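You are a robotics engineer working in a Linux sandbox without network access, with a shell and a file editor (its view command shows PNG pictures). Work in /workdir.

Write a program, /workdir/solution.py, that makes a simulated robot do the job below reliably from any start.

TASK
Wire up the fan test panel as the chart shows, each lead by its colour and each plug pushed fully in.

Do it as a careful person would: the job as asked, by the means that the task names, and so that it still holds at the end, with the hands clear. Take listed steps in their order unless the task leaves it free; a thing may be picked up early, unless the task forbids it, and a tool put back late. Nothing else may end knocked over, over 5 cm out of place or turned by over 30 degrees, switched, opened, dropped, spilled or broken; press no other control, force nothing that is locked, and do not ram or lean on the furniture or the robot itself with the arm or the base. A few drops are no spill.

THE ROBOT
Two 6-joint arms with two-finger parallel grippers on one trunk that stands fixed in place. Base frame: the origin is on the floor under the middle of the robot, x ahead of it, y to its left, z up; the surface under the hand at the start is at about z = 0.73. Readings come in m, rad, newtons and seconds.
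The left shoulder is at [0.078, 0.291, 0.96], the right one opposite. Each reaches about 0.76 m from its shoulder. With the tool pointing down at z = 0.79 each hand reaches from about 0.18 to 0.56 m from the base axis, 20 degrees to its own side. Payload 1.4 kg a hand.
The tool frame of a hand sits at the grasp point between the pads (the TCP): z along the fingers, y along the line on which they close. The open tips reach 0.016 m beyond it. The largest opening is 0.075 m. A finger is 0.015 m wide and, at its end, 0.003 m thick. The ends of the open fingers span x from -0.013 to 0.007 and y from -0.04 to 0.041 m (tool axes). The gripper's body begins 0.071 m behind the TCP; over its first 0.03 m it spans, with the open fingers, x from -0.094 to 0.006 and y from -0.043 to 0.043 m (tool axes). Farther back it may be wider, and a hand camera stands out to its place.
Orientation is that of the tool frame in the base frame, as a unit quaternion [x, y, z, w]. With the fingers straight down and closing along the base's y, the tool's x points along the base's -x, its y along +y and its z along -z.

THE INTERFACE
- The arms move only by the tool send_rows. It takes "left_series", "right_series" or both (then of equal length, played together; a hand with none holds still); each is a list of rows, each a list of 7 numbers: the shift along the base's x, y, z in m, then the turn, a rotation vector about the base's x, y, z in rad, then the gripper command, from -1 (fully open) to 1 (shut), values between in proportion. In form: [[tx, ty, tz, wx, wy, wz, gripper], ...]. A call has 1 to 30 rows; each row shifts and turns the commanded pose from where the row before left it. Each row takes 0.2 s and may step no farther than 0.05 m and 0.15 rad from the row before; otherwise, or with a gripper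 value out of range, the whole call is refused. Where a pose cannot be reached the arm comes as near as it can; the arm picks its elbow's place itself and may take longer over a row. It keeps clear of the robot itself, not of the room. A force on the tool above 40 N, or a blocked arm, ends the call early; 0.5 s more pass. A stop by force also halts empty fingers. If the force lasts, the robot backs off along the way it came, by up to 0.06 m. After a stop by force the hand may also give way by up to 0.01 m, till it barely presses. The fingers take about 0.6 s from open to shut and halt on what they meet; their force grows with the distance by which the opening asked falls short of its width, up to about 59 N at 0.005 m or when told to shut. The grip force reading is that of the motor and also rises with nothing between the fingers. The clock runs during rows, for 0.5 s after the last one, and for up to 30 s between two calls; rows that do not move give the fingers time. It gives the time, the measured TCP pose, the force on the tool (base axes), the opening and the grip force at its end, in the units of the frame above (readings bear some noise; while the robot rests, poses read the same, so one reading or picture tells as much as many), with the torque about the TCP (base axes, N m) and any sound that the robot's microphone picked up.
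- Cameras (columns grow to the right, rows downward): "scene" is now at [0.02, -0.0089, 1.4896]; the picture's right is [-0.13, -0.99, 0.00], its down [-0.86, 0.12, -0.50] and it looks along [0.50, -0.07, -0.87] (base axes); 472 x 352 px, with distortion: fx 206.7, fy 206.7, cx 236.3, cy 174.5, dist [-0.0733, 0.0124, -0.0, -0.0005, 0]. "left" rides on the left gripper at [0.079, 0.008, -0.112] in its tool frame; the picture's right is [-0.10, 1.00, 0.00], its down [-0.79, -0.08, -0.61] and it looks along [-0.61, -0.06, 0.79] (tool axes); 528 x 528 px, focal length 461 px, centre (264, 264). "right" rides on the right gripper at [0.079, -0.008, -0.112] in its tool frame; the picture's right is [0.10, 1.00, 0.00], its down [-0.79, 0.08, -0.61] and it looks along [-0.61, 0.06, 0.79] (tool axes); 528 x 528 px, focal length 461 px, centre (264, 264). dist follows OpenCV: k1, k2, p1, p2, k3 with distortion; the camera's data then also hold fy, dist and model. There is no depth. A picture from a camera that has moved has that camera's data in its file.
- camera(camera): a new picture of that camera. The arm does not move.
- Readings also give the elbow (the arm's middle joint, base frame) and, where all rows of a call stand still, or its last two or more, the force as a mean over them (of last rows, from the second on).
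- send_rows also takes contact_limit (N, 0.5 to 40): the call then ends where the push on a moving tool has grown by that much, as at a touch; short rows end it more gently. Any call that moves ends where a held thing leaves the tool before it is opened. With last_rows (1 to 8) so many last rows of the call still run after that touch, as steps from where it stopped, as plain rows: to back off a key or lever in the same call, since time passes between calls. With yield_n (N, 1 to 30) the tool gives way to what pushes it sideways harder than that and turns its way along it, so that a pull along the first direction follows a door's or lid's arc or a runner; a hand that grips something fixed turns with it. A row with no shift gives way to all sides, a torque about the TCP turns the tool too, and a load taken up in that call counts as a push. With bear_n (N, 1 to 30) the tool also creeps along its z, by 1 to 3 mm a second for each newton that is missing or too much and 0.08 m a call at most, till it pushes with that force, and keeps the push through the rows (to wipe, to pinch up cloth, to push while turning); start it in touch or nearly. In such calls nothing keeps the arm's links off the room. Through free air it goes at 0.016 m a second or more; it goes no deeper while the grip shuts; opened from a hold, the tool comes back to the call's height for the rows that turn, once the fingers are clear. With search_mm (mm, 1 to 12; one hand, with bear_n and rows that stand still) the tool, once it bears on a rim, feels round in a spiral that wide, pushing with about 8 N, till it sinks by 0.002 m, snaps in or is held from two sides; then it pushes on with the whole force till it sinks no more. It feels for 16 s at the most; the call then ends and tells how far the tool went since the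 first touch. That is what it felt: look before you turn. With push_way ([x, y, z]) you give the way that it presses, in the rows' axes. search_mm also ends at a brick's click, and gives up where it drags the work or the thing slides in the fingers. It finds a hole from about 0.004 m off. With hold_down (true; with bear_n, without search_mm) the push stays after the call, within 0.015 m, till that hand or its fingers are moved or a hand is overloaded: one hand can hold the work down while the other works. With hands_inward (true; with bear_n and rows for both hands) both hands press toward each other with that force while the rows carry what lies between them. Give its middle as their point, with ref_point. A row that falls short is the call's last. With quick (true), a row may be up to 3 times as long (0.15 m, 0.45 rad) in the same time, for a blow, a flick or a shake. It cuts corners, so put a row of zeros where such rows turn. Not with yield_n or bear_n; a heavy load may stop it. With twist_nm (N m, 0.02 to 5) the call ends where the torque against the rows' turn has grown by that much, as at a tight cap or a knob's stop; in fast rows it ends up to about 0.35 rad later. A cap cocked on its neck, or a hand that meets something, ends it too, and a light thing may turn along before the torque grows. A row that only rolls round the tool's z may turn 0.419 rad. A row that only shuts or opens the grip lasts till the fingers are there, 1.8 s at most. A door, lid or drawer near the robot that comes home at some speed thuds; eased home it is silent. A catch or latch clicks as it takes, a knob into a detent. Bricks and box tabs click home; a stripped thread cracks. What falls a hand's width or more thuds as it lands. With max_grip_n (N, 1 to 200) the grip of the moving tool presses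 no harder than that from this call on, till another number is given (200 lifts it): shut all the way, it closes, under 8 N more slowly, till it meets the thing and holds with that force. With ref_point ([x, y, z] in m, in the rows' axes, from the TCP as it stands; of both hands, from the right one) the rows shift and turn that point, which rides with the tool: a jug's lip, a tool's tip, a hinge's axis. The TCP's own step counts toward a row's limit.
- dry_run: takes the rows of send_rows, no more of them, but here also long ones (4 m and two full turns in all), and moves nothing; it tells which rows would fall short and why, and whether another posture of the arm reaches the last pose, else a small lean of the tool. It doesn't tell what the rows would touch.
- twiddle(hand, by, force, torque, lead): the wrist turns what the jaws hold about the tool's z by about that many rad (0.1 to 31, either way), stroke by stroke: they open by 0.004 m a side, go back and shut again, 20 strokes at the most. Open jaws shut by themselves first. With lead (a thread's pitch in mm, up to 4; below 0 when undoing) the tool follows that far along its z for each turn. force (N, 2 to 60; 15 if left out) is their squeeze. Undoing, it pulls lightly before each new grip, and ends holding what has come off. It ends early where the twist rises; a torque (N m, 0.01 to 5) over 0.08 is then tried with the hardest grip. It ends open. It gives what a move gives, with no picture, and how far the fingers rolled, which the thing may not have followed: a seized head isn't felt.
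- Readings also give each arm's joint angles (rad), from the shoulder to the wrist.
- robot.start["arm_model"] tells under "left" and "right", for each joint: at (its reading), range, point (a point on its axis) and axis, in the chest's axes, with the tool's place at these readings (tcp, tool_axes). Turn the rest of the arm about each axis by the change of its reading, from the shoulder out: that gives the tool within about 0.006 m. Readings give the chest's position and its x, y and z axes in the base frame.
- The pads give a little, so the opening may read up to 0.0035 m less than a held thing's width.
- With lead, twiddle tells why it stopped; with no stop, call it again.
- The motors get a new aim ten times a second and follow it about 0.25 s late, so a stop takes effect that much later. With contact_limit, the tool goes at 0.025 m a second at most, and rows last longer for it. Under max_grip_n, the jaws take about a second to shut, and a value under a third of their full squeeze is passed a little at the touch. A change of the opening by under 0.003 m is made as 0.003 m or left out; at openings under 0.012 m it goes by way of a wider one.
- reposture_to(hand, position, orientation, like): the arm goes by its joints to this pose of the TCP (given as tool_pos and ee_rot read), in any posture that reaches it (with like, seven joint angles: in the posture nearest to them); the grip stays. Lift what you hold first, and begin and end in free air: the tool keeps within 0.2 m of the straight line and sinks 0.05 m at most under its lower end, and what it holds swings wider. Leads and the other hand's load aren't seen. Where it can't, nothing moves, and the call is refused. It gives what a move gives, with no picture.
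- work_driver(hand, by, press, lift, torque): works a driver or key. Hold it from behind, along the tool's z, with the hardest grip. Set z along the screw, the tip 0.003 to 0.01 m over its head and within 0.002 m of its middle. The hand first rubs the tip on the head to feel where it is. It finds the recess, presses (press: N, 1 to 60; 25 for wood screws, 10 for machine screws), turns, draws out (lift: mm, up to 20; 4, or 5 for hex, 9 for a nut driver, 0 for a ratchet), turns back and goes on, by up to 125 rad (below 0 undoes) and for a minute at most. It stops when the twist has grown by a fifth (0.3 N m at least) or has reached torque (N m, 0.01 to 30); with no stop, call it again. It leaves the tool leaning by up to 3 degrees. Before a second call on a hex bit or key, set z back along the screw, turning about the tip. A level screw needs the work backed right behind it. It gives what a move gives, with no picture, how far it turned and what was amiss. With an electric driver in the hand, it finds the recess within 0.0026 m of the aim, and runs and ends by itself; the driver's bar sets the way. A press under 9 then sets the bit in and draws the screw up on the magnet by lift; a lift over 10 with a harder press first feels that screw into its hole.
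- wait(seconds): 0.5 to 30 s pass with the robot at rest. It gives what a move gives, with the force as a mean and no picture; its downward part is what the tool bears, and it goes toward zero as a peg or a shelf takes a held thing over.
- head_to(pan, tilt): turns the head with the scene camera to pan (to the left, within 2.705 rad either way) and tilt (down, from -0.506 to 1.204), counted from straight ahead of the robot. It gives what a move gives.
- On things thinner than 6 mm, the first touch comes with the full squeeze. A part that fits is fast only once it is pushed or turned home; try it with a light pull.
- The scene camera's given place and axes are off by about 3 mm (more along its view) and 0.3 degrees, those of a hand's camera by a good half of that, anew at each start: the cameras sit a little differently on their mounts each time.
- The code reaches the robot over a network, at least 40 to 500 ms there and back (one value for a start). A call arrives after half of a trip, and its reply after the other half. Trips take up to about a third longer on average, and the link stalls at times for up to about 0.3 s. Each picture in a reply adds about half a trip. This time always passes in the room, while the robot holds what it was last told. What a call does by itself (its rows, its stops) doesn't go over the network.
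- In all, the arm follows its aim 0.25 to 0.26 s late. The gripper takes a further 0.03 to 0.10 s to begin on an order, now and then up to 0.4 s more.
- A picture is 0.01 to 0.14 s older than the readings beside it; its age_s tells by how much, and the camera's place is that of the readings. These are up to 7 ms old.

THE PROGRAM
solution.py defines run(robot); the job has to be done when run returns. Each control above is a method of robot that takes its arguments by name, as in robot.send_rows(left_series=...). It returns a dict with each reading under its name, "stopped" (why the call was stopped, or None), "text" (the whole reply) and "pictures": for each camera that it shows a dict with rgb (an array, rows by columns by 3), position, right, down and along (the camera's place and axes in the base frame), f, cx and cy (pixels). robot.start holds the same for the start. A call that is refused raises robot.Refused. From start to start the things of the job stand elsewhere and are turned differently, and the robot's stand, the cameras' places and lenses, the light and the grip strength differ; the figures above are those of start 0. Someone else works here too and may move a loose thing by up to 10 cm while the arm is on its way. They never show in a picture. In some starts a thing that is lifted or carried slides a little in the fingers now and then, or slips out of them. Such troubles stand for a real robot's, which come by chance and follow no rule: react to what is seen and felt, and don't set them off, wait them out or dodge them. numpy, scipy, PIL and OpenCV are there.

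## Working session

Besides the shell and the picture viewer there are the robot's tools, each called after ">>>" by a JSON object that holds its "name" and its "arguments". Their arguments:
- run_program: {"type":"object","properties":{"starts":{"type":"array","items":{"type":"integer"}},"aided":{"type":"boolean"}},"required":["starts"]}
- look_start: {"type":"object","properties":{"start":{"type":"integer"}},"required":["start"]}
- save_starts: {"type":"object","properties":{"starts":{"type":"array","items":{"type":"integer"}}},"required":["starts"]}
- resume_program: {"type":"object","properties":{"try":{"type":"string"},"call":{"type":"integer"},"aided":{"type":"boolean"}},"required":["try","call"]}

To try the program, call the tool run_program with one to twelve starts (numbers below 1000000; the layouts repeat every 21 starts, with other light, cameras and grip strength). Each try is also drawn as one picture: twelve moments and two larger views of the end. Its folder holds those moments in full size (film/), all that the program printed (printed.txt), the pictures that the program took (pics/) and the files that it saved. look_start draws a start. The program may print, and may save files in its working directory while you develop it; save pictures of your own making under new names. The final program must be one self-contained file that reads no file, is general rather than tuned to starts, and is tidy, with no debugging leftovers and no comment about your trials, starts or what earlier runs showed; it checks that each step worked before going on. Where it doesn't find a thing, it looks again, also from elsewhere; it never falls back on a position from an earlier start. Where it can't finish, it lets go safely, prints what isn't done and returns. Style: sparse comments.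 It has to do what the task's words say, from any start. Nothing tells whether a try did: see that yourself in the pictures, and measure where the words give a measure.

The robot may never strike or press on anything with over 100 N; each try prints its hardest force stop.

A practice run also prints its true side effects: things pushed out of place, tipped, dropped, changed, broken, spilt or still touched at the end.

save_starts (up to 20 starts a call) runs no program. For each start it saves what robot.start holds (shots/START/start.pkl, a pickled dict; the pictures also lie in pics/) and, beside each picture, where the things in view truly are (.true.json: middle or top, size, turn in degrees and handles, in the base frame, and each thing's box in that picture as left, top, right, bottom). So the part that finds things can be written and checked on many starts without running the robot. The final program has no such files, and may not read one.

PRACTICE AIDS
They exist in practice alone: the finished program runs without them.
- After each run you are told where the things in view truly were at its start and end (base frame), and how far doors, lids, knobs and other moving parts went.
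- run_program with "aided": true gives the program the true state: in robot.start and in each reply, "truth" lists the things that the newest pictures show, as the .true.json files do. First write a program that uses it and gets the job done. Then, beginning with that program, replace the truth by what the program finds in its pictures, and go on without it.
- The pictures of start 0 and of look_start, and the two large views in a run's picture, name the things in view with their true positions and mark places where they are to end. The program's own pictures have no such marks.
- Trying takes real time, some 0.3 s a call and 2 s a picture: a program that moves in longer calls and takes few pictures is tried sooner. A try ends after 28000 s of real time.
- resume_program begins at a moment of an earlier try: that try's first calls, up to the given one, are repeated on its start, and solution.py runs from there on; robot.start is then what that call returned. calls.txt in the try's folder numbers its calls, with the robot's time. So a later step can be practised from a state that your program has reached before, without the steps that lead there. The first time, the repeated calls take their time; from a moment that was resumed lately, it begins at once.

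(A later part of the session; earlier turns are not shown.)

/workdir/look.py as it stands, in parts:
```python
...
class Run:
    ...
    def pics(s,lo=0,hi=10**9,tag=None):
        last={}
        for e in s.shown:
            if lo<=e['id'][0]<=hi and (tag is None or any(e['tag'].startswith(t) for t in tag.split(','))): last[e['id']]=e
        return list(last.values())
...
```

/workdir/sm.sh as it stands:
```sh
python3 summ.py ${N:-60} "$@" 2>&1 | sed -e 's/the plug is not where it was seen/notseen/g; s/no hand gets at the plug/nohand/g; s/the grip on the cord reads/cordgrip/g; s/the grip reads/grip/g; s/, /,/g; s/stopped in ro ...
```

```bash
cd /workdir && N=260 sh sm.sh 024_start21 024_start22 024_start23 024_start29 024_start32 024_start33 024_start35 024_start37 024_start38 024_start39
```

```text
024_start21 black white green red yellow blue orange ::  #15 black[-61,42] t s s s =>RUN|#41 black[-63,-20] t s =>B|#66 white[-127,-159] t s =>LOW|#100 white[-60,-88] slid t s =>1|#137 green[-44,167] t s s s s =>3|#172 green[-66,136]C moveC[-130,0] !the lead is caught|#200 green[-65,148]C moveC[-110,40]|#219 green[-83,67]C moveC[-130,-40]|#237 green[-129,-58] t s =>HIGH|#260 red[-74,258] t s =>IN|#282 red[-65,324] t s =>L|#306 yellow[20,465] t s =>2|#332 yellow[-56,313]C moveC[-170,80]|#349 yellow[-194,74] t t s =>MID|#411 blue[-114,-152] t s =>COM|#452 blue[-221,-100] t s =>N|#492 orange[-162,-334] t s =>AUX|#513 orange[-127,-406] t s =>A 19
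024_start22 black white green red yellow blue orange ::  #15 black[-90,-120] t s =>B|#49 black[-96,-48] t s =>RUN|#72 white[-72,-85] t s =>1|#110 white[-57,-193]C moveC[-70,-100]|#126 white[-64,-113] t s =>LOW|#151 green[-37,211] t s =>3|#176 green[-36,148]C moveC[-70,20]|#196 green[-32,146] move[-70,0]|#213 green[-50,17] t s s s =>HIGH|#243 red[-51,247] t s =>IN|#260 red[-53,316] t s =>L|#284 yellow[-5,395] t s =>MID|#315 yellow[-118,330] t s s =>2|#340 blue[-88,-257] hoist[-100,25] t s =>COM|#388 blue[-95,120]C moveC[-90,240]|#405 blue[-83,240] t =>N|#452 orange[-43,-354] t s =>A|#492 orange[-25,-424] t s =>AUX 19
024_start23 black white green red yellow blue orange ::  #15 black[-55,65] t s =>RUN|#45 black[-69,-6] t s s s =>B|#73 white[-57,-32] t s =>1|#96 white[-19,-128] t s =>LOW|#123 green[-211,66]C moveC[-110,40]|#141 green[-243,41] t s s =>HIGH|#165 green[-167,29] slid !the plug has turned in the fingers|#184 green[-127,61] t s =>3|#237 red[-93,220] t s =>IN|#261 red[-86,290] t =>L|#285 yellow[-59,449] t s =>2|#310 yellow[-67,374] t s =>MID|#344 blue[-100,-258] hoist[-100,-55] t s =>COM|#392 blue[-150,-168] !the lead is caught|#406 blue[-148,-143]C moveC[-90,-60]|#424 blue[-83,-100]C moveC[-130,60]|#442 blue[-120,92] t s =>N|#474 orange[-187,-314] t s =>AUX|#499 orange[-175,-392] t s =>A 20
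024_start29 black red white green yellow blue orange ::  #15 black[-65,65] t s s =>RUN|#39 black[-54,1] t s s =>B|#65 red[-109,200] t =>IN|#86 red[-81,261] t s =>L|#112 white[-46,-156] t s =>LOW|#135 white[-54,-94] t s =>1|#163 green[-171,48] t s =>3|#186 green[-111,48]C !cordgrip 0.0 mm|#198 green[-111,50]C moveC[-150,20]|#214 green[-111,46]C !cordgrip 0.0 mm|#226 green[-106,48]C moveC[-150,40] !no loose green plug was found hoist[-100,155] t s s s s s =>3|#340 green[-114,-142]C moveC[-170,-140]|#356 green[-196,-184] t s =>HIGH|#381 yellow[-99,431] t s =>2|#407 yellow[-41,378] t s =>MID|#431 blue[-122,-264] hoist[-100,-55] t s =>COM|#480 blue[-172,-168] t s s =>N|#510 orange[10,-440] t s =>A|#545 orange[-29,-383] t s =>AUX 20
024_start32 black red white green yellow blue orange ::  #18 black[-62,94] t s =>RUN|#50 black[-68,19] t s =>B|#74 red[-115,274] t s =>L|#92 red[-115,206] t s =>IN|#113 white[-106,-131] t t =>LOW|#158 white[-97,-98] t s s s s s s =>1(no snap)|#198 again 1 0.004 s|#209 green[-202,36] t s =>HIGH|#235 green[-182,28] move[-110,20] !the lead is caught|#253 green[-168,9] move[-150,40]|#271 green[-161,57] t s =>3|#296 yellow[-103,450] t slid t s =>2|#332 yellow[-77,370] t s =>MID|#360 blue[-136,-283] hoist[-100,-35] t s =>COM|#408 blue[-131,-198] !grip 0.0 mm|#418 blue[-170,-202] t s =>N|#443 orange[-57,-293] t s =>AUX|#470 orange[-34,-364] t s =>A 19
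024_start33 black white green yellow red blue orange ::  #15 black[-64,65] t s =>RUN|#43 black[-50,-8] t s s =>B|#70 white[-88,-77] t s =>1|#91 white[-55,-165] t s =>LOW|#116 green[-142,59] t t s =>HIGH|#167 green[-108,160] t =>3|#190 yellow[-133,315] t s =>2|#217 yellow[-57,230]C moveC[-90,20]|#240 yellow[-75,97]C !the plug sits badly in the fingers|#255 yellow[-101,119]C moveC[-90,0]|#271 yellow[-60,44]C moveC[-90,-20]|#287 yellow[-80,57]C t s =>MID|#315 red[-78,208] t s =>IN|#336 red[-70,279] t s =>L|#355 blue[-148,-184] hoist[-100,-155] t s =>COM|#403 blue[-93,-26]C moveC[-110,160]|#421 blue[-138,175] t s =>N|#446 orange[-52,-386] t s =>AUX|#470 orange[-21,-442] t s =>A 20
024_start35 black white green yellow red blue orange ::  #15 black[-120,27] t s =>RUN|#42 black[-89,-28] t s =>B|#66 white[-113,-173] t s =>LOW|#108 white[-99,-207] !notseen|#114 white[-105,-210]C moveC[-150,-60]|#132 white[-149,-117] t s =>1|#169 green[-112,104] t s =>HIGH|#196 green[-116,178] t =>3|#223 yellow[-29,431] t s =>2|#258 yellow[-19,346] t s =>MID|#289 red[-57,241] t s =>IN|#311 red[-91,298] t s s =>L|#335 blue[-37,-227] hoist[-100,265] t s s s s s =>N(no snap) !the plug did not go in|#401 blue[-59,235]C !cordgrip 0.0 mm|#413 blue[-72,232]C moveC[-110,160]|#429 blue[-137,113]C !cordgrip 0.0 mm|#441 blue[-127,139] t s s =>N|#468 blue[-68,28] t s =>COM|#504 orange[-150,-318] t s =>AUX|#531 orange[-152,-384] t s =>A 21
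024_start37 black white green red yellow blue orange ::  #30 black[-80,33] t s =>RUN|#56 black[-63,-23] !a pose is out of reach|#63 black[-85,-43] !a pose is out of reach|#70 black[-64,-23] slid t s s s =>B(no snap) !the plug did not go in|#106 black[-102,-323] t s =>B|#133 white[-104,-167] t s s =>LOW|#173 white[-77,-110] t s =>1|#197 green[-90,91]C moveC[-130,20]|#213 green[-130,17] t s =>HIGH|#239 green[-105,159] t s =>3|#265 red[-180,186] t s =>IN|#288 red[-118,289] t s =>L|#326 yellow[-155,388] t s =>2|#354 yellow[-180,335] t s =>MID|#381 blue[-157,-150] t s =>COM|#404 blue[-103,-131] slid t s =>N|#430 orange[-83,-359] t s =>AUX|#454 orange[-107,-402] t =>A 19
024_start38 black white green yellow red blue orange ::  #17 black[-85,27] t s =>RUN|#41 black[-95,-23] t s =>B|#67 white[-82,-85] t s =>1|#87 white[-65,-213]C moveC[-70,20]|#103 white[-78,15] t =>LOW|#126 green[-124,97]C moveC[-70,60]|#143 green[-15,-100] t s =>HIGH|#170 green[-112,-5]C moveC[-70,-80]|#191 green[-105,-115] t s =>3|#216 yellow[15,436] t =>2|#242 yellow[-34,360] t t =>MID|#280 red[-153,186] t s =>L|#305 red[-196,57] move[-170,140]|#324 red[-148,134]C moveC[-130,180]|#341 red[-132,140]C moveC[-110,180]|#361 red[-270,249] slid move[-170,220]|#377 red[-177,210] t s =>IN|#400 blue[-86,-288] hoist[-100,-95] t s =>COM|#452 blue[-185,-200] t s =>N|#482 orange[-170,-334] t =>AUX|#509 orange[-169,-411] t s =>A 22
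024_start39 black white green red yellow blue orange ::  #15 black[-82,53] t s =>RUN|#51 black[-99,-10] t s =>B|#76 white[-102,-154] t s =>LOW|#94 white[-65,-94] t s s s s s s =>1(no snap) !the plug did not go in|#140 white[-89,171]C moveC[-150,120]|#156 white[-89,82] t s =>1|#177 green[-44,215] t s =>3|#195 green[-55,156]C moveC[-170,80]|#211 green[-210,162] t s =>HIGH|#241 red[-166,184] t s =>IN|#261 red[-159,291] t s =>L|#290 yellow[-44,452] t s =>2|#316 yellow[-52,374] t s =>MID|#345 blue[-97,-194] hoist[-100,265] t s =>N|#411 blue[-138,19]C !the cord is not where it was seen|#419 blue[-121,-3]C !cordgrip 0.0 mm|#431 blue[-123,-3] !the plug sits badly in the fingers|#444 blue[-128,5]C moveC[-110,120]|#460 blue[-116,97] t =>COM|#499 orange[-67,-366] t s =>A|#519 orange[-36,-302] moveC[-90,-180]|#535 orange[-85,-185] t =>AUX 23
```

```bash
cd /workdir && cat seg.sh; sh seg.sh 024_start40 1 100 | cut -c1-190 | head -150
```

```text
# seg.sh RUN LO HI
awk -v lo=$2 -v hi=$3 '/^ +#[0-9]+ /{n=substr($1,2)+0} n>=lo&&n<=hi' runs/$1/notes.txt | grep -v -E '^(fits|reached|held|(left|right) look)' | sed -e 's/  */ /g' -e 's/\[ /[/g' | cut -c1-${W:-170}
 #1 send_rows t=1.9 
 #2 head_to t=3.5 
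 #3 camera t=None 
panel 0.27776623 [552. 198. 730.] 0.000
chart 5.2762785 [0.02 0.02 0.02 0. 0.02 0.11 0.03 0. 0.02 0.03 0.01 0. 0.02 0. ] [29. -116. 29. 0. 82. 169. -113. 0. 82. 172. 57. -49. 56. -38.] [0.52 0.57 0.81 0. 0.58 0
white [-138. -96. 10. 1.01] [-128. -164. 10. 0.91] [-198. -108. 0. 0.45] [-226. -110. 0. 0.44]
green [-116. 142. -20. 0.86] [-138. 78. -20. 0.86]
black [-126. 10. 0. 0.99] [-126. -58. 0. 0.98] [-10. 548. -160. 0.5] [-200. -64. 0. 0.48]
orange [-146. -346. 0. 0.91] [-148. -414. 0. 0.87]
blue [-48. -298. 0. 0.97] [-52. -230. 0. 0.96] [-182. -306. 0. 0.35] [-216. -308. -10. 0.31]
yellow [-164. 328. -10. 0.86] [-148. 396. -10. 0.83] [-322. 442. 0. 0.1] [-336. 364. 170. 0.09]
red [-106. 206. 0. 0.95] [-102. 274. 0. 0.94] [-190. 274. -10. 0.33] [-214. 276. 180. 0.28]
 #4 send_rows t=11.7 
 #5 camera t=None 
 #6 camera t=None 
 #7 send_rows t=14.3 
 #8 camera t=None 
 #9 camera t=None 
 #10 send_rows t=18.8 
 #11 camera t=None 
 #12 camera t=None 
 #13 send_rows t=22.0 
 #14 camera t=None 
 #15 camera t=None 
 #16 send_rows t=24.8 
 #17 camera t=None 
 #18 camera t=None 
 #19 send_rows t=28.1 
 #20 camera t=None 
 #21 camera t=None 
 #22 send_rows t=31.4 
 #23 camera t=None 
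 #24 camera t=None 
 #25 send_rows t=34.4 
 #26 camera t=None 
 #27 camera t=None 
ORDER ('black', 'white', 'green', 'red', 'yellow', 'blue', 'orange')
 #28 send_rows t=38.9 
 right at [-286. -664.45 288.88] lag [-9.35 15.2 -23.61 17.82 -10.66 -13.94] F [-2.1 3.6 -4.2] w 0.000 
 #29 send_rows t=40.5 
 left at [-186.27 -24.04 164.48] lag [4.02 6.09 -2.3 0.75 -1.41 11.41] F [-4. 1.9 -1.2] w 74.900 
 #30 camera t=None 
found black [-128.85 12.52 6.36 3.13 1. ] [-124.91 -55.5 6.29 2.92 1. ]
PLAN black [-113.87 13.34 6.34] 3.132 RUN try 0 cover 0.033
HOLD left 0.593 0.000 None
 #31 send_rows t=45.2 
 left at [-146.36 10.93 40.53] lag [1.44 8.04 8.29 -5.15 2.76 -4.72] F [-0.8 0.1 3.8] w 26.200 
 #32 camera t=None 
hover 0.968 [0.18 0. 0.16] 0.060 tilt -0.000
 #33 send_rows t=47.2 
 left at [-146.56 11.13 18.37] lag [-0.71 18.82 7.36 -19.16 1.3 -1.96] F [-1.8 -0.3 5.7] w 26.200 
 #34 send_rows t=48.3 
 left at [-145.8 10.53 18.45] lag [-0.7 17.85 7.27 -14.13 3.36 -1.98] F [-1.6 -0.3 4.7] w 11.800 
 #35 send_rows t=50.1 
 left at [-171.33 9.97 83.83] lag [-0.26 -14.96 -9.87 8.78 5.42 2.9 ] F [-1.3 1.3 -4.3] w 11.800 
 #36 camera t=None 
 #37 send_rows t=52.7 
 left at [-147.85 -57.97 82.8 ] lag [5.49 7.53 -12.14 12.68 7.13 3.73] F [-4. 3.4 1.3] w 11.800 
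 #38 send_rows t=54.0 
 left at [-125.07 -127.93 82.89] lag [5.89 8.83 -6.4 -1.19 8.63 3.79] F [-0.7 1.8 0.2] w 11.800 
 #39 send_rows t=55.8 
 left at [-84.71 -197.65 54.88] lag [-4.08 10.5 -9.65 -12.69 -3.07 -6.38] F [-4.7 2.9 3.9] w 11.800 
 #40 send_rows t=57.0 
 left at [-52.82 -192.54 45.13] lag [-0.81 10.41 -8.05 7.44 -0.1 -3.42] F [-7.1 5.2 1.5] w 11.800 
 #41 camera t=None 
steer [-5.2 5.01 -11.2 ] error [-3.66 7.97]
 #42 send_rows t=58.9 
 left at [-55.4 -191.46 41.69] lag [-1.14 -25.92 -4.29 -5.57 -2.01 -3.33] F [-4.5 3.2 -1.5] w 11.800 
steer [-8.59 2.94 -11.54] error [-0.72 6.31]
 #43 send_rows t=59.9 
 left at [-51.14 -194.37 51.95] lag [-1.95 -22.76 -0.19 -2.76 3.21 -3.34] F [4.4 -2.9 -2.7] w 11.800 
steer [-4.1 -0.08 -0.32] error [1.11 -2.3 ]
 #44 send_rows t=61.0 
 left at [-50.3 -194.53 50.01] lag [-0.39 10.65 0.17 4.44 7.37 -1.38] F [-8.3 5.7 2.1] w 11.800 
steer [-3.24 -0.29 -2.17] error [1.1 0.09]
 #45 send_rows t=61.9 
 left at [-51.28 -193.54 48.74] lag [-0.36 9.03 -0.05 0.13 12.08 -1.34] F [0.6 -0.7 0.3] w 11.800 
 #46 send_rows t=63.1 
 left at [-45.41 -192.32 50.91] lag [3.96 8.55 2.11 16.43 -1.64 -1.43] F [-9.3 3.7 -0.5] w 11.800 
 #47 camera t=None 
touch [1.05 2.28 -2.19]
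 #48 send_rows t=65.1 
 left at [-50.36 -191.8 48.29] lag [1.24 8.84 0.34 0.52 3.25 -1.41] F [-1. 0.3 0.6] w 11.800 
 #49 camera t=None 
steer [-1.78 4.68 -4.09] error [-4.23 2.96]
 #50 send_rows t=67.0 
 left at [-50.89 -194.66 48.45] lag [1.51 -14.78 0.34 2.74 -1.49 -1.43] F [2.4 -2.4 -1.3] w 11.800 
steer [-4.06 -0.2 -4.25] error [1.2 1.68]
 #51 send_rows t=68.0 
 left at [-50.56 -194.07 48.55] lag [1.1 -14.79 0.33 2.74 7.33 -0.46] F [2.1 -1.6 -1.2] w 11.800 
steer [-3.71 0.48 -4.05] error [0.45 1.7 ]
 #52 send_rows t=69.2 
 left at [-45.78 -194.11 50.85] lag [5.5 -14.43 1.86 18.23 -5.17 -1.3 ] F [-3.4 -0.6 -0.1] w 11.800 
 #53 camera t=None 
touch [1.06 1.04 -1.9 ]
slide 1.060 -1.899
 #54 send_rows t=71.1 
 left at [-46.74 -194.11 50.27] lag [5.39 -17.32 1.48 18.33 -5.03 -1.35] F [-5.5 1.4 -1.3] w 11.800 
slide 0.426 -1.200
 #55 send_rows t=72.0 
 left at [-44.36 -195.53 52.5 ] lag [6.19 -18.42 1.75 28.38 -4.69 -1.42] F [2.2 -4.4 -5.4] w 11.800 
slide 2.902 1.504
 #56 send_rows t=74.8 
 left at [-34.99 -197.03 51.68] lag [2.7 -8.95 13.62 17.75 -2.39 -1.06] F [5.8 -5.1 0.8] w 11.800 snap
test RUN touched 2.902 tip [12.26 -2.2 0.2 ] True
RESULT RUN True
 #57 send_rows t=76.2 
 left at [-35.54 -196.91 51.65] lag [-1.19 -1.41 1.99 -5.21 1.69 0.09] F [-1. 0.9 0.4] w 23.700 
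 #58 send_rows t=77.8 
 left at [-55.58 -195.98 94.51] lag [3.3 -22.55 -4.6 0.45 7.77 6.24] F [-0.1 -0.1 -2.3] w 23.700 
 #59 send_rows t=81.3 
 left at [-286.67 263.35 289.29] lag [-7.62 7.87 -22.48 17.19 -6.65 -14.2 ] F [-0.5 -2.6 -2.6] w 23.700 
 #60 send_rows t=85.8 
 right at [-248.7 -56.48 161.25] lag [1.42 20.97 -27.58 12.21 11.05 1.7 ] F [-5.3 -11. -2.7] w 74.900 
 #61 camera t=None 
found black [-120.52 -52.32 6.24 19.38 1. ] [-176.07 -78.62 6.75 -155.47 0.52]
PLAN black [-106.37 -47.35 6.25] 19.377 B try 0 cover 0.400
HOLD right 0.593 0.000 None
 #62 send_rows t=89.7 
 right at [-138.93 -58.4 36.92] lag [-3.98 7.88 15.03 -15.83 -6.58 -10.97] F [1.2 1.3 1.7] w 25.900 
 #63 camera t=None 
hover 0.883 [7.76 -1.47 0.25] 0.870 tilt -0.000
 #64 send_rows t=91.9 
 right at [-128.28 -60.17 41.98] lag [-3.71 -15.97 -9.42 -7.07 -3.66 -7.56] F [0.7 2.6 -0.3] w 25.900 
 #65 camera t=None 
hover 0.855 [-0.49 3.65 0. ] 0.204 tilt -0.000
 #66 send_rows t=94.6 
 right at [-130.16 -57.9 22.51] lag [-0.66 34.82 1.93 -22.49 -0.43 -0.79] F [-6.9 -8.9 6.6] w 25.600 
 #67 send_rows t=95.5 
 right at [-127.88 -54.24 22.8 ] lag [3.45 30.1 -8.49 -6.58 0.9 -1.92] F [-5.9 -8. 5.1] w 25.900 
 #68 send_rows t=96.5 
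 right at [-127.59 -54.35 23.22] lag [1.31 29.6 0.56 1.47 1.31 -1.93] F [1.7 0.9 4. ] w 25.900 
 #69 send_rows t=97.7 
 right at [-127.75 -53.32 22.59] lag [0.24 28.08 0.32 6.06 5.56 -2.95] F [-2.6 -2.5 3.9] w 12.200 
 #70 send_rows t=99.5 
 right at [-153.81 -66.43 82.38] lag [-0.1 -20.73 -12.58 6.51 3.09 3.51] F [-0.6 -1.8 -3.2] w 11.800 
 #71 camera t=None 
SLID [-2.76 -0.51 3.93]
 #72 send_rows t=101.9 
 right at [-135.59 -145.19 83.1 ] lag [-3.72 -19.65 7.31 -5.71 -4.26 4.11] F [5. 5.8 -1.5] w 11.800 
 #73 send_rows t=103.2 
 right at [-118.42 -222.3 83.99] lag [-6.96 -16.3 6.74 -4.88 -6.88 -3.69] F [4. 4.3 -1.8] w 11.800 
 #74 send_rows t=105.2 
 right at [-77.09 -300.63 60.31] lag [-5.5 11.81 -15.61 2.66 -4.51 -6.05] F [-4.4 -3.6 -0.2] w 11.800 
 #75 send_rows t=106.4 
 right at [-48.46 -306.15 49.99] lag [-5.91 13.24 -14.67 10. -5.79 -9.58] F [-4.5 -1.6 0.8] w 11.800 
 #76 camera t=None 
steer [-7.75 -0.23 -6.36] error [-1.36 2.27]
 #77 send_rows t=108.2 
 right at [-47.77 -307.7 51.44] lag [-4.77 -12.65 -7.83 -1.17 5.44 -4.63] F [-0.6 0.3 -2.5] w 11.800 
```

```bash
cd /workdir && grep -E '^(left|right) look' runs/024_start40/notes.txt | head -60 | sed -e 's/  */ /g' | cut -c1-150; cat look.py | head -40
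```

```text
left look [-0.42 -3.35 1.63 -0.06 -0.11 1.94] at [-151.24 37.15 169.54]
left look [ 0.25 -0.49 -0.09 -0.36 0.04 0.08] at [-148.63 146.3 148.56]
right look None at [-151.57 -238.6 169.57]
right look None at [-155.18 -350.95 144.35]
left look [ 0.19 1.1 -0.34 0.11 0.01 0.05] at [-108.15 103.26 88.74]
right look None at [-110.54 -299.12 87.67]
right look None at [-154.41 -351.6 144. ]
right look None at [-151. -239.24 169.23]
left look [-0.31 0.22 0.02 -0.15 -0.03 0.02] at [-150.82 120.88 168.5 ]
right look None at [-151.14 -319.54 169.93]
right look None at [-150.91 -239.58 169.07]
right look None at [-154.21 -351.94 143.84]
right look None at [-110.39 -299.42 87.51]
left look [-0.19 -0.13 -0.06 -0.15 0.02 0.12] at [-149.44 181.34 169.07]
right look None at [-150.63 -378.13 168.41]
right look None at [-110.35 -299.37 87.53]
right look None at [-154.18 -351.89 143.86]
right look None at [-150.86 -239.53 169.09]
right look None at [-151.11 -319.5 169.95]
left look [-0.44 -0.38 -0. 0.14 -0.09 -0.09] at [-149.86 69.09 159.75]
right look None at [-149.67 -265.6 159.22]
right look None at [-151.44 -319.46 169.96]
right look None at [-151.19 -239.5 169.09]
right look None at [-154.52 -351.85 143.86]
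right look None at [-110.68 -299.34 87.54]
right look None at [-150.98 -378.09 168.41]
left look [ 0.29 0.19 -0.24 -0.18 0. 0.06] at [-150.59 162.2 167.56]
right look None at [-152.15 -359.8 168.45]
right look None at [-150.86 -378.18 168.57]
right look None at [-110.59 -299.42 87.7 ]
right look None at [-154.41 -351.94 144.03]
right look None at [-151.11 -239.59 169.26]
right look None at [-151.34 -319.55 170.12]
right look None at [-149.58 -265.69 159.38]
left look [-0.07 0.05 0.42 0.03 -0.05 -0.08] at [-149.89 95.71 169.13]
right look None at [-150.76 -293.38 168.55]
right look None at [-149.61 -265.66 159.39]
right look None at [-151.38 -319.52 170.13]
right look None at [-151.14 -239.55 169.27]
right look None at [-154.45 -351.91 144.04]
right look None at [-110.62 -299.39 87.72]
right look None at [-150.9 -378.15 168.59]
right look None at [-152.18 -359.76 168.47]
left look [ 1.51 0.32 0.21 0.28 -0.31 -0.14] at [-183.76 -22.59 164.12]
left look [-0.06 0.08 -0.85 0.27 0.11 -0.11] at [-145.66 11.83 38.81]
left look [ 0.02 0.91 -0.2 0.11 -0.07 0.13] at [-170.56 12.44 82.84]
left look [-0.12 2.14 -3.39 0.65 0.35 -0.07] at [ -52.15 -189.76 41.39]
left look [-1.16 -1.09 -0.82 0.06 0.05 -0.09] at [ -46.13 -192.45 49.29]
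left look [ 0.94 0.35 0.75 -0.02 -0.07 0.01] at [ -48.71 -190.47 48.2 ]
left look [-0.97 0.03 -0.85 0.05 0.07 -0.06] at [ -46.08 -193.41 49.67]
right look None at [-248.58 -56.05 161.07]
right look None at [-138.52 -57.97 36.87]
right look None at [-127.7 -59.76 41.95]
right look None at [-153.49 -66.15 82.24]
right look None at [ -48. -305.87 50.09]
right look None at [ -31.7 -307.08 61. ]
right look None at [ -40.58 -310.56 56.84]
right look None at [ -31.73 -302.81 61.6 ]
right look None at [ -40.97 -305.41 57.15]
right look None at [ -31.87 -303.62 61.82]
from replay import *
G=load(build.source(),None,quiet=True); globals().update({k:v for k,v in G.items() if k not in('run','shown')})
class Run:
    def __init__(s,name):
        s.d='/workdir/runs/'+name; s.rb=Fake(s.d); s.shown=pickle.load(open(s.d+'/shown.pkl','rb'))
    def view(s,e):
        n,c=e['id']; pic=dict(s.rb.log[n-1][2]['pictures'][c]); pic['rgb']=cv2.imread(pic['file'])[...,::-1]
        v=View(pic,e['p'],e['R']); v.tool=e['tool']; v.registered=e['reg']
        if e['width'] is not None: v.mask_fingers(e['width'])
        return v
    def plugs(s,e): return [Plug(*p) for p in e['plugs']]
    def truth(s,e): return s.rb.log[e['id'][0]-1][2].get('truth')
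    def at(s,n): return [e for e in s.shown if e['id'][0]==n][-1]
    def pics(s,lo=0,hi=10**9,tag=None):
        last={}
        for e in s.shown:
            if lo<=e['id'][0]<=hi and (tag is None or any(e['tag'].startswith(t) for t in tag.split(','))): last[e['id']]=e
        return list(last.values())
    def draw(s,e,crop=None,scale=1,plugs=None,v=None):
        v=v or s.view(e)
        if v.dist is not None: crop,scale=(70,135,400,285),max(2,scale)
        return render(G,(e['id'][0],v,s.plugs(e) if plugs is None else plugs,s.d.split('start')[-1]+' '+e['tag'],(v.p,v.R)),crop or (0,130,528,528),scale)
if __name__=='__main__':
    r=Run(sys.argv[1]); es=r.pics(int(sys.argv[2]),int(sys.argv[3]),sys.argv[4] if len(sys.argv)>4 else None)
    ims=[r.draw(e) for e in es[:16]]; ims=[cv2.resize(i,(528,int(528*i.shape[0]/i.shape[1]))) for i in ims]; sheet(ims,4 if len(ims)>9 else 3); print(len(es))
```

```bash
cd /workdir && cat src/b_panel.py
```

```text
def locate_panel(view):
    """Place and yaw of the panel in the base frame from a head picture, and how well they fit."""
    step = 0.002
    xs, ys = np.arange(0.3, 0.85, step), np.arange(-0.8, 0.8, step)
    grid = np.stack(np.broadcast_arrays(xs[:, None], ys[None], TABLE_Z + SOCKET_Z), -1)
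    light = np.log(view.warp(grid, view.grey) + 5)
    spots = np.clip(gaussian_filter(light, (1.5, 6)) - gaussian_filter(light, 1.5), -0.12, 0.12)
    smooth = gaussian_filter(light, (2, 4))

    def shifted(image, dx, dy):
        return np.roll(image, (-round(dx / step), -round(dy / step)), (0, 1))

    dots = spots - (shifted(spots, 0, 0.02) + shifted(spots, 0, -0.02)) / 2
    rims = sum(np.clip(shifted(smooth, a, 0) - shifted(smooth, b, 0), -0.3, 0.3)
               for a, b in ((0.05, 0.028), (-0.014, -0.032)))
    cue, best = dots + 0.1 * rims, (-1,)
    for yaw in np.radians(np.arange(-12, 12.1)):
        score = sum(shifted(cue, -y * np.sin(yaw), y * np.cos(yaw)) for y in SOCKET_Y) / len(SOCKET_Y)
        i, j = np.unravel_index(score.argmax(), score.shape)
        if score[i, j] > best[0]:
            best = score[i, j], np.array([xs[i], ys[j], TABLE_Z]), yaw
    return best


def log_colour(ratio):
    """Two chroma axes and the lightness of colours given as log ratios to their ground."""
    r, g, b = np.moveaxis(ratio, -1, 0)
    return np.stack([r - g, (r + g) / 2 - b, (r + g + b) / 3], -1)


def read_chart(view):
    """The lead colour for each socket, from the row of dots on the chart behind the panel, or None."""
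    step = 0.002
    ys, zs = np.arange(-0.65, 0.65, step), np.arange(0.1, 0.55, step)
    flat = cv2.GaussianBlur(view.warp(on_face(ys[None], zs[:, None]) + 0.25 * X, view.rgb), (0, 0), 1)
    paper = cv2.morphologyEx(flat, cv2.MORPH_CLOSE, np.ones((5, 17)))
    colour = log_colour(np.log((flat + 8) / (paper + 8)))
    ink = np.minimum(np.linalg.norm(colour[..., :2], axis=-1), 1.0).astype(np.float32)
    spots = np.pad(ink - np.maximum(np.roll(ink, 8, 1), np.roll(ink, -8, 1)), 200)
    best = (-1,)
    for scale, slope in itertools.product(np.arange(0.7, 1.0, 0.01), np.arange(-0.2, 0.201, 0.02)):
        offsets = np.round(np.outer(SOCKET_Y * scale / step, [slope, 1])).astype(int)
        score = sum(spots[200 + i:200 + i + len(zs), 200 + j:200 + j + len(ys)] for i, j in offsets)
        if score.max() > best[0]:
            best = score.max(), offsets + np.unravel_index(score.argmax(), score.shape)
    rows, columns = np.clip(best[1], 2, np.array(ink.shape) - 3).T
    around = np.array([colour[rows + i, columns + j] for i in (-1, 0, 1) for j in (-1, 0, 1)])
    a, b, light = np.median(around, 0).T
    chroma, hue = np.hypot(a, b), np.arctan2(b, a)
    costs = [abs(wrap(hue - np.radians(own))) + 3 * np.maximum(0.4 - chroma, 0) for own in HUES.values()]
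    costs += [2 * np.maximum(chroma - 0.15, 0) + np.maximum(sign * (light + middle), 0) * 2
              for sign, middle in ((1, 0.7), (-1, 0.35))]
    costs = np.repeat(costs, 2, 0).T
    sockets, slots = linear_sum_assignment(costs ** 2)
    note('chart', best[0], costs[sockets, slots], np.degrees(hue).round(), chroma, light)
    return [COLOURS[k // 2] for k in slots] if costs[sockets, slots].max() < 0.6 else None


def match_sockets(view):
    """Pairs dark discs with sockets when the camera's pose is still far off."""
    ys, zs = np.arange(-0.42, 0.42, 0.001), np.arange(-0.04, 0.12, 0.001)
    flat = view.sample(on_face(ys[None], zs[:, None]))
    seen = cv2.erode(np.isfinite(flat).astype(np.uint8), np.ones((19, 19)))[11:-11, 11:-11] > 0
    flat = np.log(np.nan_to_num(flat, nan=1) + 5).astype(np.float32)
    r = np.hypot(*np.mgrid[-11:12, -11:12])
    ring, area = np.clip(r - 7, 0, 1).astype(np.float32), (r < 11.5).astype(np.float32)
    fit = np.nan_to_num(cv2.matchTemplate(flat, ring, cv2.TM_CCOEFF_NORMED, mask=area), posinf=0, neginf=0)
    kernel = ring * area / (ring * area).sum() - (1 - ring) / (1 - ring).sum()
    fit[~seen | (cv2.filter2D(flat, -1, kernel)[11:-11, 11:-11] < 0.25)] = 0
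    rows, columns = np.nonzero((fit == maximum_filter(fit, 15)) & (fit > 0.72))
    discs = ys[columns + 11] + 1j * (zs[rows + 11] - SOCKET_Z)
    options = {}
    for (i, j), (a, b) in itertools.product(itertools.combinations(range(len(discs)), 2),
                                            itertools.permutations(range(len(NAMES)), 2)):
        scale, offset = (SOCKET_Y[a] - SOCKET_Y[b]) / (discs[i] - discs[j]), abs(SOCKET_Y[a] - discs[i])
        if abs(abs(scale) - 1) > 0.18 or abs(np.angle(scale)) > 0.22 or offset > 0.08:
            continue
        mapped = (discs - discs[i]) * scale + SOCKET_Y[a]
        apart = abs(mapped[:, None] - SOCKET_Y)
        near = apart.min(1) < 0.004
        score = near.sum() - (~near & (abs(mapped.imag) < 0.004)).sum() - offset / 0.08
        key = tuple(np.nonzero(near)[0]), tuple(apart.argmin(1)[near])
        options[key] = max(score, options.get(key, -9))
    if not options:
        return None
    found, sockets = max(options, key=options.get)
    pairs = dict(zip(found, sockets))
    rivals = [s for key, s in options.items() if any(pairs.get(i, k) != k for i, k in zip(*key))]
    if len(found) < 4 or options[found, sockets] - max(rivals, default=-9) < 0.6:
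        return None
    discs = discs[list(found)]
    return on_face(SOCKET_Y[list(sockets)], SOCKET_Z), view.project(on_face(discs.real, discs.imag + SOCKET_Z))


def peak(profiles, k):
    """Sub-sample place of the extreme at index k of each row."""
    i = np.arange(len(k))
    a, b, c = profiles[i, k - 1], profiles[i, k], profiles[i, k + 1]
    bend = a - 2 * b + c
    return k + np.clip((a - c) / np.where(abs(bend) > 1e-9, 2 * bend, np.inf), -1, 1)


def empty_sockets(view, span):
    """The sockets that show as a full dark disc, with the pixel of its middle."""
    angles = np.linspace(0, 2 * np.pi, 32, endpoint=False)
    radii = np.arange(SOCKET_R - 0.0025, SOCKET_R + span + 0.002, 0.0002)
    basis, found = np.c_[np.cos(angles), np.sin(angles), np.ones(32)], {}
    for k, y in enumerate(SOCKET_Y):
        rays = view.sample(on_face(y + np.outer(basis[:, 0], radii), SOCKET_Z + np.outer(basis[:, 1], radii)))
        good = np.isfinite(rays).all(1) & (rays[:, -1] > 1.3 * rays[:, 0])
        if good.sum() < 25:
            continue
        slope = gaussian_filter1d(np.nan_to_num(rays), 2, axis=1, order=1, mode='nearest')
        rim = radii[0] + 0.0002 * peak(slope, slope[:, 1:-1].argmax(1) + 1)
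        for limit in (0.0012, 0.0006, 0.0004):
            circle = np.linalg.lstsq(basis[good], rim[good], rcond=None)[0]
            good &= abs(basis @ circle - rim) < limit
        if good.sum() >= 25 and abs(circle[2] - SOCKET_R) < 0.0006:
            found[k] = view.project(on_face(y + circle[0], SOCKET_Z + circle[1]))
    return found


def frame_lines(view, span):
    """Points of the printed frames, the pixels where they show and the normals there."""
    marks = []
    for a, b in GROUPS:
        left, right = SOCKET_Y[a] + FRAME_SIDE, SOCKET_Y[b] - FRAME_SIDE
        marks += [(0, y, z, 0, 0, 1) for y in np.arange(right + 0.006, left - 0.004, 0.008)
                  for z in (FRAME_TOP, FRAME_BOTTOM)]
        marks += [(0, y, z, 0, 1, 0) for z in np.arange(FRAME_BOTTOM + 0.006, FRAME_TOP - 0.004, 0.008)
                  for y in (left, right)]
    marks = np.array(marks)
    marks = marks[np.isfinite(view.sample(marks[:, :3]))]
    points, normals = marks[:, :3], marks[:, 3:]
    along, offsets = np.cross(normals, X), np.arange(-span - 0.0018, span + 0.0019, 0.0002)
    profiles = view.sample(points[:, None, None] + normals[:, None, None] * offsets[:, None, None]
                           + along[:, None, None] * np.linspace(-0.003, 0.003, 7)[:, None]).mean(2)
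    light = np.log(gaussian_filter1d(np.nan_to_num(profiles), 1.5, axis=1) + 5)
    depth = np.minimum(light[:, :-16], light[:, 16:]) - light[:, 8:-8]
    k, i = depth[:, 1:-1].argmax(1) + 9, np.arange(len(points))
    good = np.isfinite(profiles).all(1) & (depth[i, k - 8] > 0.08)
    for _ in range(2):
        k = k + np.argmin([light[i, k - 1], light[i, k], light[i, k + 1]], 0) - 1
    shown = points + normals * (offsets[0] + 0.0002 * peak(light, k))[:, None]
    uv = view.project(shown)
    tangent = unit(view.project(shown + along * 0.001) - uv)
    return points[good], uv[good], (tangent[:, ::-1] * [-1, 1])[good]


class Lettering:
    """The panel's print, learnt from early pictures; it still shows when the sockets are taken."""
    STEP = 0.0005

    def __init__(self):
        self.ys = np.arange(-0.35, 0.35, self.STEP)
        self.zs = np.arange(-0.01, 0.11, self.STEP)
        self.ink = np.zeros((len(self.zs), len(self.ys)), np.float32)
        self.quality = np.zeros_like(self.ink)

    def flatten(self, view):
        grid = on_face(self.ys[None], self.zs[:, None])
        seen = view.warp(grid, view.free) > 0.99
        light = np.log(view.warp(grid, view.grey) + 5)
        light[~seen] = np.median(light[seen]) if seen.any() else 0
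        paper = cv2.morphologyEx(cv2.GaussianBlur(light, (0, 0), 1), cv2.MORPH_CLOSE, np.ones((15, 15)))
        return np.clip(paper - light, -0.1, 0.8), seen

    def learn(self, view):
        ink, seen = self.flatten(view)
        distance = np.linalg.norm(on_face(self.ys, 0.065) - view.p, axis=1)
        quality = (cv2.erode(seen.astype(np.uint8), np.ones((9, 9))) * (-view.p[0] / distance ** 2)).astype(np.float32)
        better = quality > self.quality
        self.ink[better], self.quality[better] = ink[better], quality[better]

    def match(self, view, span):
        """Points of the print and the pixels where they show."""
        ink, seen = self.flatten(view)
        reach, half, points, shown = round(span / self.STEP) + 1, 13, [], []
        for z, y in itertools.product((0.0585, 0.076), np.arange(-0.325, 0.326, 0.01)):
            i, j = round((z - self.zs[0]) / self.STEP), round((y - self.ys[0]) / self.STEP)
            patch = np.s_[i - half:i + half + 1, j - half:j + half + 1]
            if not seen[patch].all() or not self.quality[patch].all():
                continue
            if (self.ink[patch] > 0.3).mean() < 0.15 or j < half + reach or j + half + reach >= len(self.ys):
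                continue
            window = ink[i - half - reach:i + half + reach + 1, j - half - reach:j + half + reach + 1]
            fit = cv2.matchTemplate(window, self.ink[patch], cv2.TM_CCOEFF_NORMED)
            a, b = np.unravel_index(fit.argmax(), fit.shape)
            if fit[a, b] > 0.8 and 0 < a < 2 * reach and 0 < b < 2 * reach:
                dz, dy = peak(np.array([fit[:, b], fit[a]]), np.array([a, b])) - reach
                points.append([0, self.ys[j], self.zs[i]])
                shown.append([0, self.ys[j] + dy * self.STEP, self.zs[i] + dz * self.STEP])
        return np.reshape(points, (-1, 3)), view.project(np.reshape(shown, (-1, 3)))


def register(view, prior, lettering):
    """Corrects a hand view's pose by the panel's face. Gives the shift and its covariance, or None."""
    start = view.p, view.R, view.tool

    def solve(points, pixels, noise, lines):
        view.p, view.R, view.tool = start
        allowed = np.r_[points, lines[0]]

        def residuals(shift):
            p, R = view.moved(shift)
            local = (allowed - p) @ R
            uv = local[:, :2] / local[:, 2:] * view.f + view.centre
            return np.r_[(uv[:len(points)] - pixels).ravel(), ((uv[len(points):] - lines[1]) * lines[2]).sum(1)]

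        noise = np.r_[np.repeat(noise, 2), np.full(len(lines[0]), 0.35)]
        shift, cov, weights = robust_fit(residuals, noise, prior, steps=10)
        view.move(shift)
        return shift, cov, weights

    def give_up():
        view.p, view.R, view.tool = start

    if np.sqrt(np.trace(prior[3:, 3:])) > 0.03:
        pairs = match_sockets(view)
        if pairs is None:
            return None
        solve(*pairs, np.full(len(pairs[0]), 1.5), (np.zeros((0, 3)), np.zeros((0, 2)), np.zeros((0, 2))))
    for span in (0.006, 0.002, 0.001):
        discs, (letters, shown) = empty_sockets(view, min(span, 0.003)), lettering.match(view, span)
        lines = frame_lines(view, min(span, 0.004))
        if len(lines[0]) + 4 * len(discs) + 2 * len(letters) < 16:
            return give_up()
        points = np.r_[on_face(SOCKET_Y[list(discs)], SOCKET_Z), letters]
        pixels = np.r_[np.reshape(list(discs.values()), (-1, 2)), shown]
        shift, cov, weights = solve(points, pixels, np.r_[[0.15] * len(discs), [0.4] * len(letters)], lines)
    if (weights > 0.5).mean() < 0.7 or shift @ np.linalg.solve(prior, shift) > 250:
        return give_up()
    view.registered, view.empty = True, set(discs)
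    return shift, cov


def locate_fingers(shots, mount):
    """Where a hand camera truly sits on its gripper, from the fingers' outlines."""
    position, R = mount
    stations = np.concatenate([np.linspace(FINGER[2], FINGER[3], 14)[1:-1], np.linspace(FINGER[4], FINGER[5], 6)[1:-1],
                               [(FINGER[3] + FINGER[4]) / 2] * 5])
    ahead = np.repeat([FINGER[3] - FINGER[2], FINGER[5] - FINGER[4], FINGER[4] - FINGER[3]], [12, 4, 5], 0)
    shifts = np.stack(np.meshgrid(*[np.arange(-0.005, 0.0051, 0.00025)] * 3), -1).reshape(-1, 3)
    local = shifts @ R
    shifts = shifts[abs(local[:, 2]) < 0.004]
    score = -(shifts ** 2).sum(1) / 0.0015 ** 2 * 0.02
    for picture, width in shots:
        view = View(picture, position, R)
        light = gaussian_filter(np.log(view.grey + 10), 1.0)
        slope = np.stack(np.gradient(light)[::-1], -1)
        for sign in (-1, 1):
            use = np.r_[np.ones(12), np.full(4, width > 0.03), np.ones(5)] > 0
            points = ((stations + Y * width / 2) * [1, sign, 1])[use]
            tangent = unit(view.project(points + (ahead * [1, sign, 1])[use] * 0.01) - view.project(points))
            outward = tangent[:, ::-1] * [1, -1] * -sign
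            uv = np.round(view.project(points - shifts[:, None])).astype(int)
            score += np.clip((slope[uv[..., 1], uv[..., 0]] * outward).sum(-1), -0.05, 0.2).sum(1)
    weight = np.exp((score - score.max()) / 0.2)
    return position + weight @ shifts / weight.sum(), R
```

```bash
cd /workdir && cat > g78.py <<'E'
from look import *
r=Run('024_start40')
es=[e for e in r.pics(1,28) if e['id'][1]=='right']
ims=[]
for e in es:
    n,c=e['id']; pic=r.rb.log[n-1][2]['pictures'][c]; im=cv2.imread(pic['file']); cv2.putText(im,str(n),(5,20),0,0.7,(0,0,255),2); ims.append(cv2.resize(im,(400,400)))
cv2.imwrite('v/a.png',np.vstack([np.hstack(ims[:4]),np.hstack(ims[4:8])]))
E
python3 g78.py
```

```text
(no output)
```

View /workdir/v/a.png

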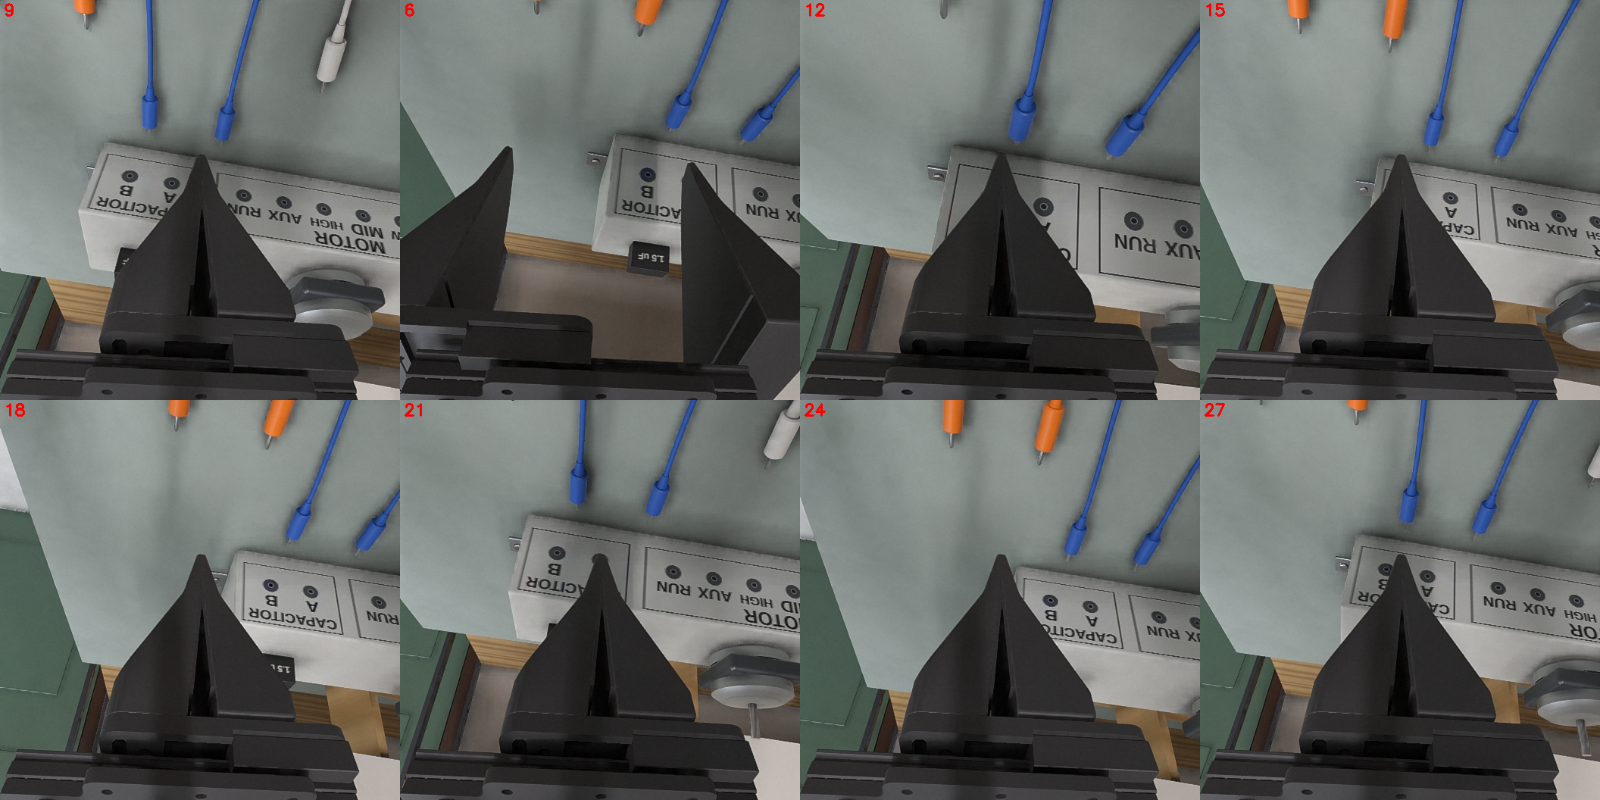

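```bash
cd /workdir && cat g70.py; sed -n 1,140p src/a_base.py
```

```text
import re,glob,collections,numpy as np
for d in sorted(glob.glob('runs/01[456]_*')):
    last=None;n=0;bad=[];tot=0;first={};cnt=collections.Counter()
    for l in open(d+'/notes.txt'):
        w=l.split()
        if not w: continue
        if w[0].startswith('#'): n=int(w[0][1:])
        if w[1:2]==['look']:
            last=w[2]!='None'
            if n<14: cnt[w[0]]+=last
        if w[0]=='touch':
            tot+=1
            if not last: bad.append(n)
    print(d[5:],dict(cnt),tot,bad)
"""Wires up the fan test panel.

Work is done in the panel's frame: the origin lies on the table under the middle of the
socket face, x points into the panel, y to the left, z up. A plug is given by the middle
of its shoulder (where the pin leaves the barrel) and the direction of its pin.
"""
import itertools

import cv2
import numpy as np
from scipy.ndimage import gaussian_filter, gaussian_filter1d, map_coordinates, maximum_filter
from scipy.optimize import linear_sum_assignment
from scipy.spatial.transform import Rotation

TABLE_Z = 0.73
X, Y, Z = np.eye(3)

NAMES = 'L N IN 1 2 3 COM LOW MID HIGH AUX RUN A B'.split()
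SOCKET_Y = np.array([305, 265, 195, 155, 115, 75, 5, -35, -75, -115, -155, -195, -265, -305]) / 1000
SOCKET_Z, SOCKET_R = 0.042, 0.0075
GROUPS = [(0, 1), (2, 5), (6, 11), (12, 13)]
FRAME_SIDE, FRAME_TOP, FRAME_BOTTOM = 0.0266, 0.0851, 0.0182
# The panel's case, the parts on top of it and its feet.
PANEL = [np.array([[0, -0.34, 0], [0.11, 0.34, 0.092]]), np.array([[0.017, -0.33, 0], [0.11, 0.33, 0.155]]),
         np.array([[0.008, -0.36, 0], [0.11, 0.36, 0.008]])]
TABLE = np.array([[-0.34, -0.53, -0.01], [0.2, 0.66, 0.02]])
WALL = np.array([[-1, 0.66, 0], [1, 1, 1]])

PIN, BARREL, RELIEF, RADIUS, AXIS_Z, CORD_R = 0.014, 0.030, 0.0115, 0.0069, 0.0065, 0.0022
HUES = {'red': 28, 'orange': 57, 'yellow': 81, 'green': 170, 'blue': 245}
COLOURS = list(HUES) + ['black', 'white']

JOINTS = [0, 1, 3, 4, 5, 6]
STICTION = np.array([5, 12, 9, 8, 5, 6]) / 1000
STIFFNESS = np.array([75, 75, 75, 10, 10, 10])
PLAY = 0.0028
MOUNT = {'left': ([0.079, 0.0078, -0.1119], [-0.49642, -0.54776, 1.60167]),
         'right': ([0.079, -0.0078, -0.1119], [-0.53348, -0.48403, 1.41548])}
# One shut finger as the hand camera sees it, in tool axes.
FINGER = np.array([[8, 23, -68], [7, 23, -54], [6, 7, -10], [6, 2.1, 16], [5.5, 0.1, 16.5],
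                   [-7.5, 1, 19.5], [-46, 1.8, -26], [-60, 2, -62]]) / 1000
FINGER_PAD = np.array([[7, 23, -54], [5.5, 0.1, 16.5], [5, 4, -52], [6, 4, -70]]) / 1000
GAP = 0.075
# The back of a hand camera, in tool axes, has to stay ahead of the robot's stand or above it.
CAMERA_BACK, STAND_X = np.array([0.1, 0, -0.12]), 0.178


def turn(w):
    return Rotation.from_rotvec(w).as_matrix()


def rotvec(R):
    return Rotation.from_matrix(R).as_rotvec()


def unit(v):
    return v / np.linalg.norm(v, axis=-1, keepdims=True)


def norm(v):
    return float(np.linalg.norm(v))


def wrap(a):
    return (a + np.pi) % (2 * np.pi) - np.pi


def heading(yaw):
    return np.array([np.cos(yaw), np.sin(yaw), 0.0])


def attitude(yaw, pitch):
    """Tool axes with the fingers leaning forward from straight down by pitch."""
    return turn(Z * yaw) @ turn(-Y * pitch) @ np.diag([-1.0, 1.0, -1.0])


def on_face(y, z):
    y, z = np.broadcast_arrays(y, z)
    return np.stack([np.zeros(y.shape), y, z], -1)


def socket(k):
    return np.array([0.0, SOCKET_Y[k], SOCKET_Z])


def inside(points, box):
    return ((points >= box[0]) & (points <= box[1])).all(-1)


def robust_fit(residuals, noise, prior, steps=4, start=0.0):
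    """Gauss-Newton with Cauchy weights about a zero-mean prior. Gives mean, covariance, weights."""
    x, info = start + np.zeros(len(prior)), np.linalg.inv(prior)
    r = residuals(x)
    jac = np.stack([(residuals(x + e * 1e-5) - r) / 1e-5 for e in np.eye(len(x))], 1)
    for step in range(steps):
        scale = 2 * noise * max(1.0, 2.0 ** (steps - 3 - step))
        w = 1 / (1 + (r / scale) ** 2)
        hess = info + jac.T @ (jac * (w / noise ** 2)[:, None])
        x = x - np.linalg.solve(hess, info @ x + jac.T @ (w * r / noise ** 2))
        r = residuals(x)
    return x, np.linalg.inv(hess), w


class Chain:
    """Kinematics of one arm in the base frame."""

    def __init__(self, model, chest):
        self.at = np.array(model['at'])[JOINTS]
        self.range = np.array(model['range'])[JOINTS]
        self.points = np.array(model['point'])[JOINTS] + chest
        self.axes = unit(np.array(model['axis'])[JOINTS])
        self.skews = [np.cross(np.eye(3), a) for a in self.axes]
        self.tcp = np.array(model['tcp']) + chest
        self.tool = Rotation.from_matrix(np.array(model['tool_axes']).T).as_matrix()

    def forward(self, q):
        """Tool position, axes, Jacobian and the joints' places."""
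        R, t, axes, points = np.eye(3), np.zeros(3), [], []
        for a, p, k, angle in zip(self.axes, self.points, self.skews, q - self.at):
            axes.append(R @ a)
            points.append(R @ p + t)
            R = R @ (np.eye(3) + np.sin(angle) * k + (1 - np.cos(angle)) * k @ k)
            t = points[-1] - R @ p
        tcp, axes, points = R @ self.tcp + t, np.array(axes), np.array(points)
        return tcp, R @ self.tool, np.r_[np.cross(axes, tcp - points).T, axes.T], points

    def inverse(self, p, R, q):
        """Joint angles near q that give the pose, or None."""
        for _ in range(30):
            tcp, tool, jac, _ = self.forward(q)
            error = np.r_[p - tcp, rotvec(R @ tool.T)]
            if np.abs(error).max() < 1e-5:
                return q
            step = np.linalg.solve(jac.T @ jac + 1e-4 * np.eye(6), jac.T @ error)
            q = q + step * min(1.0, 0.5 / np.abs(step).max())
        return None

    def load(self, q):
        """Rough torque of the arm's own weight on each joint."""
        tcp, tool, jac, at = self.forward(q)
```

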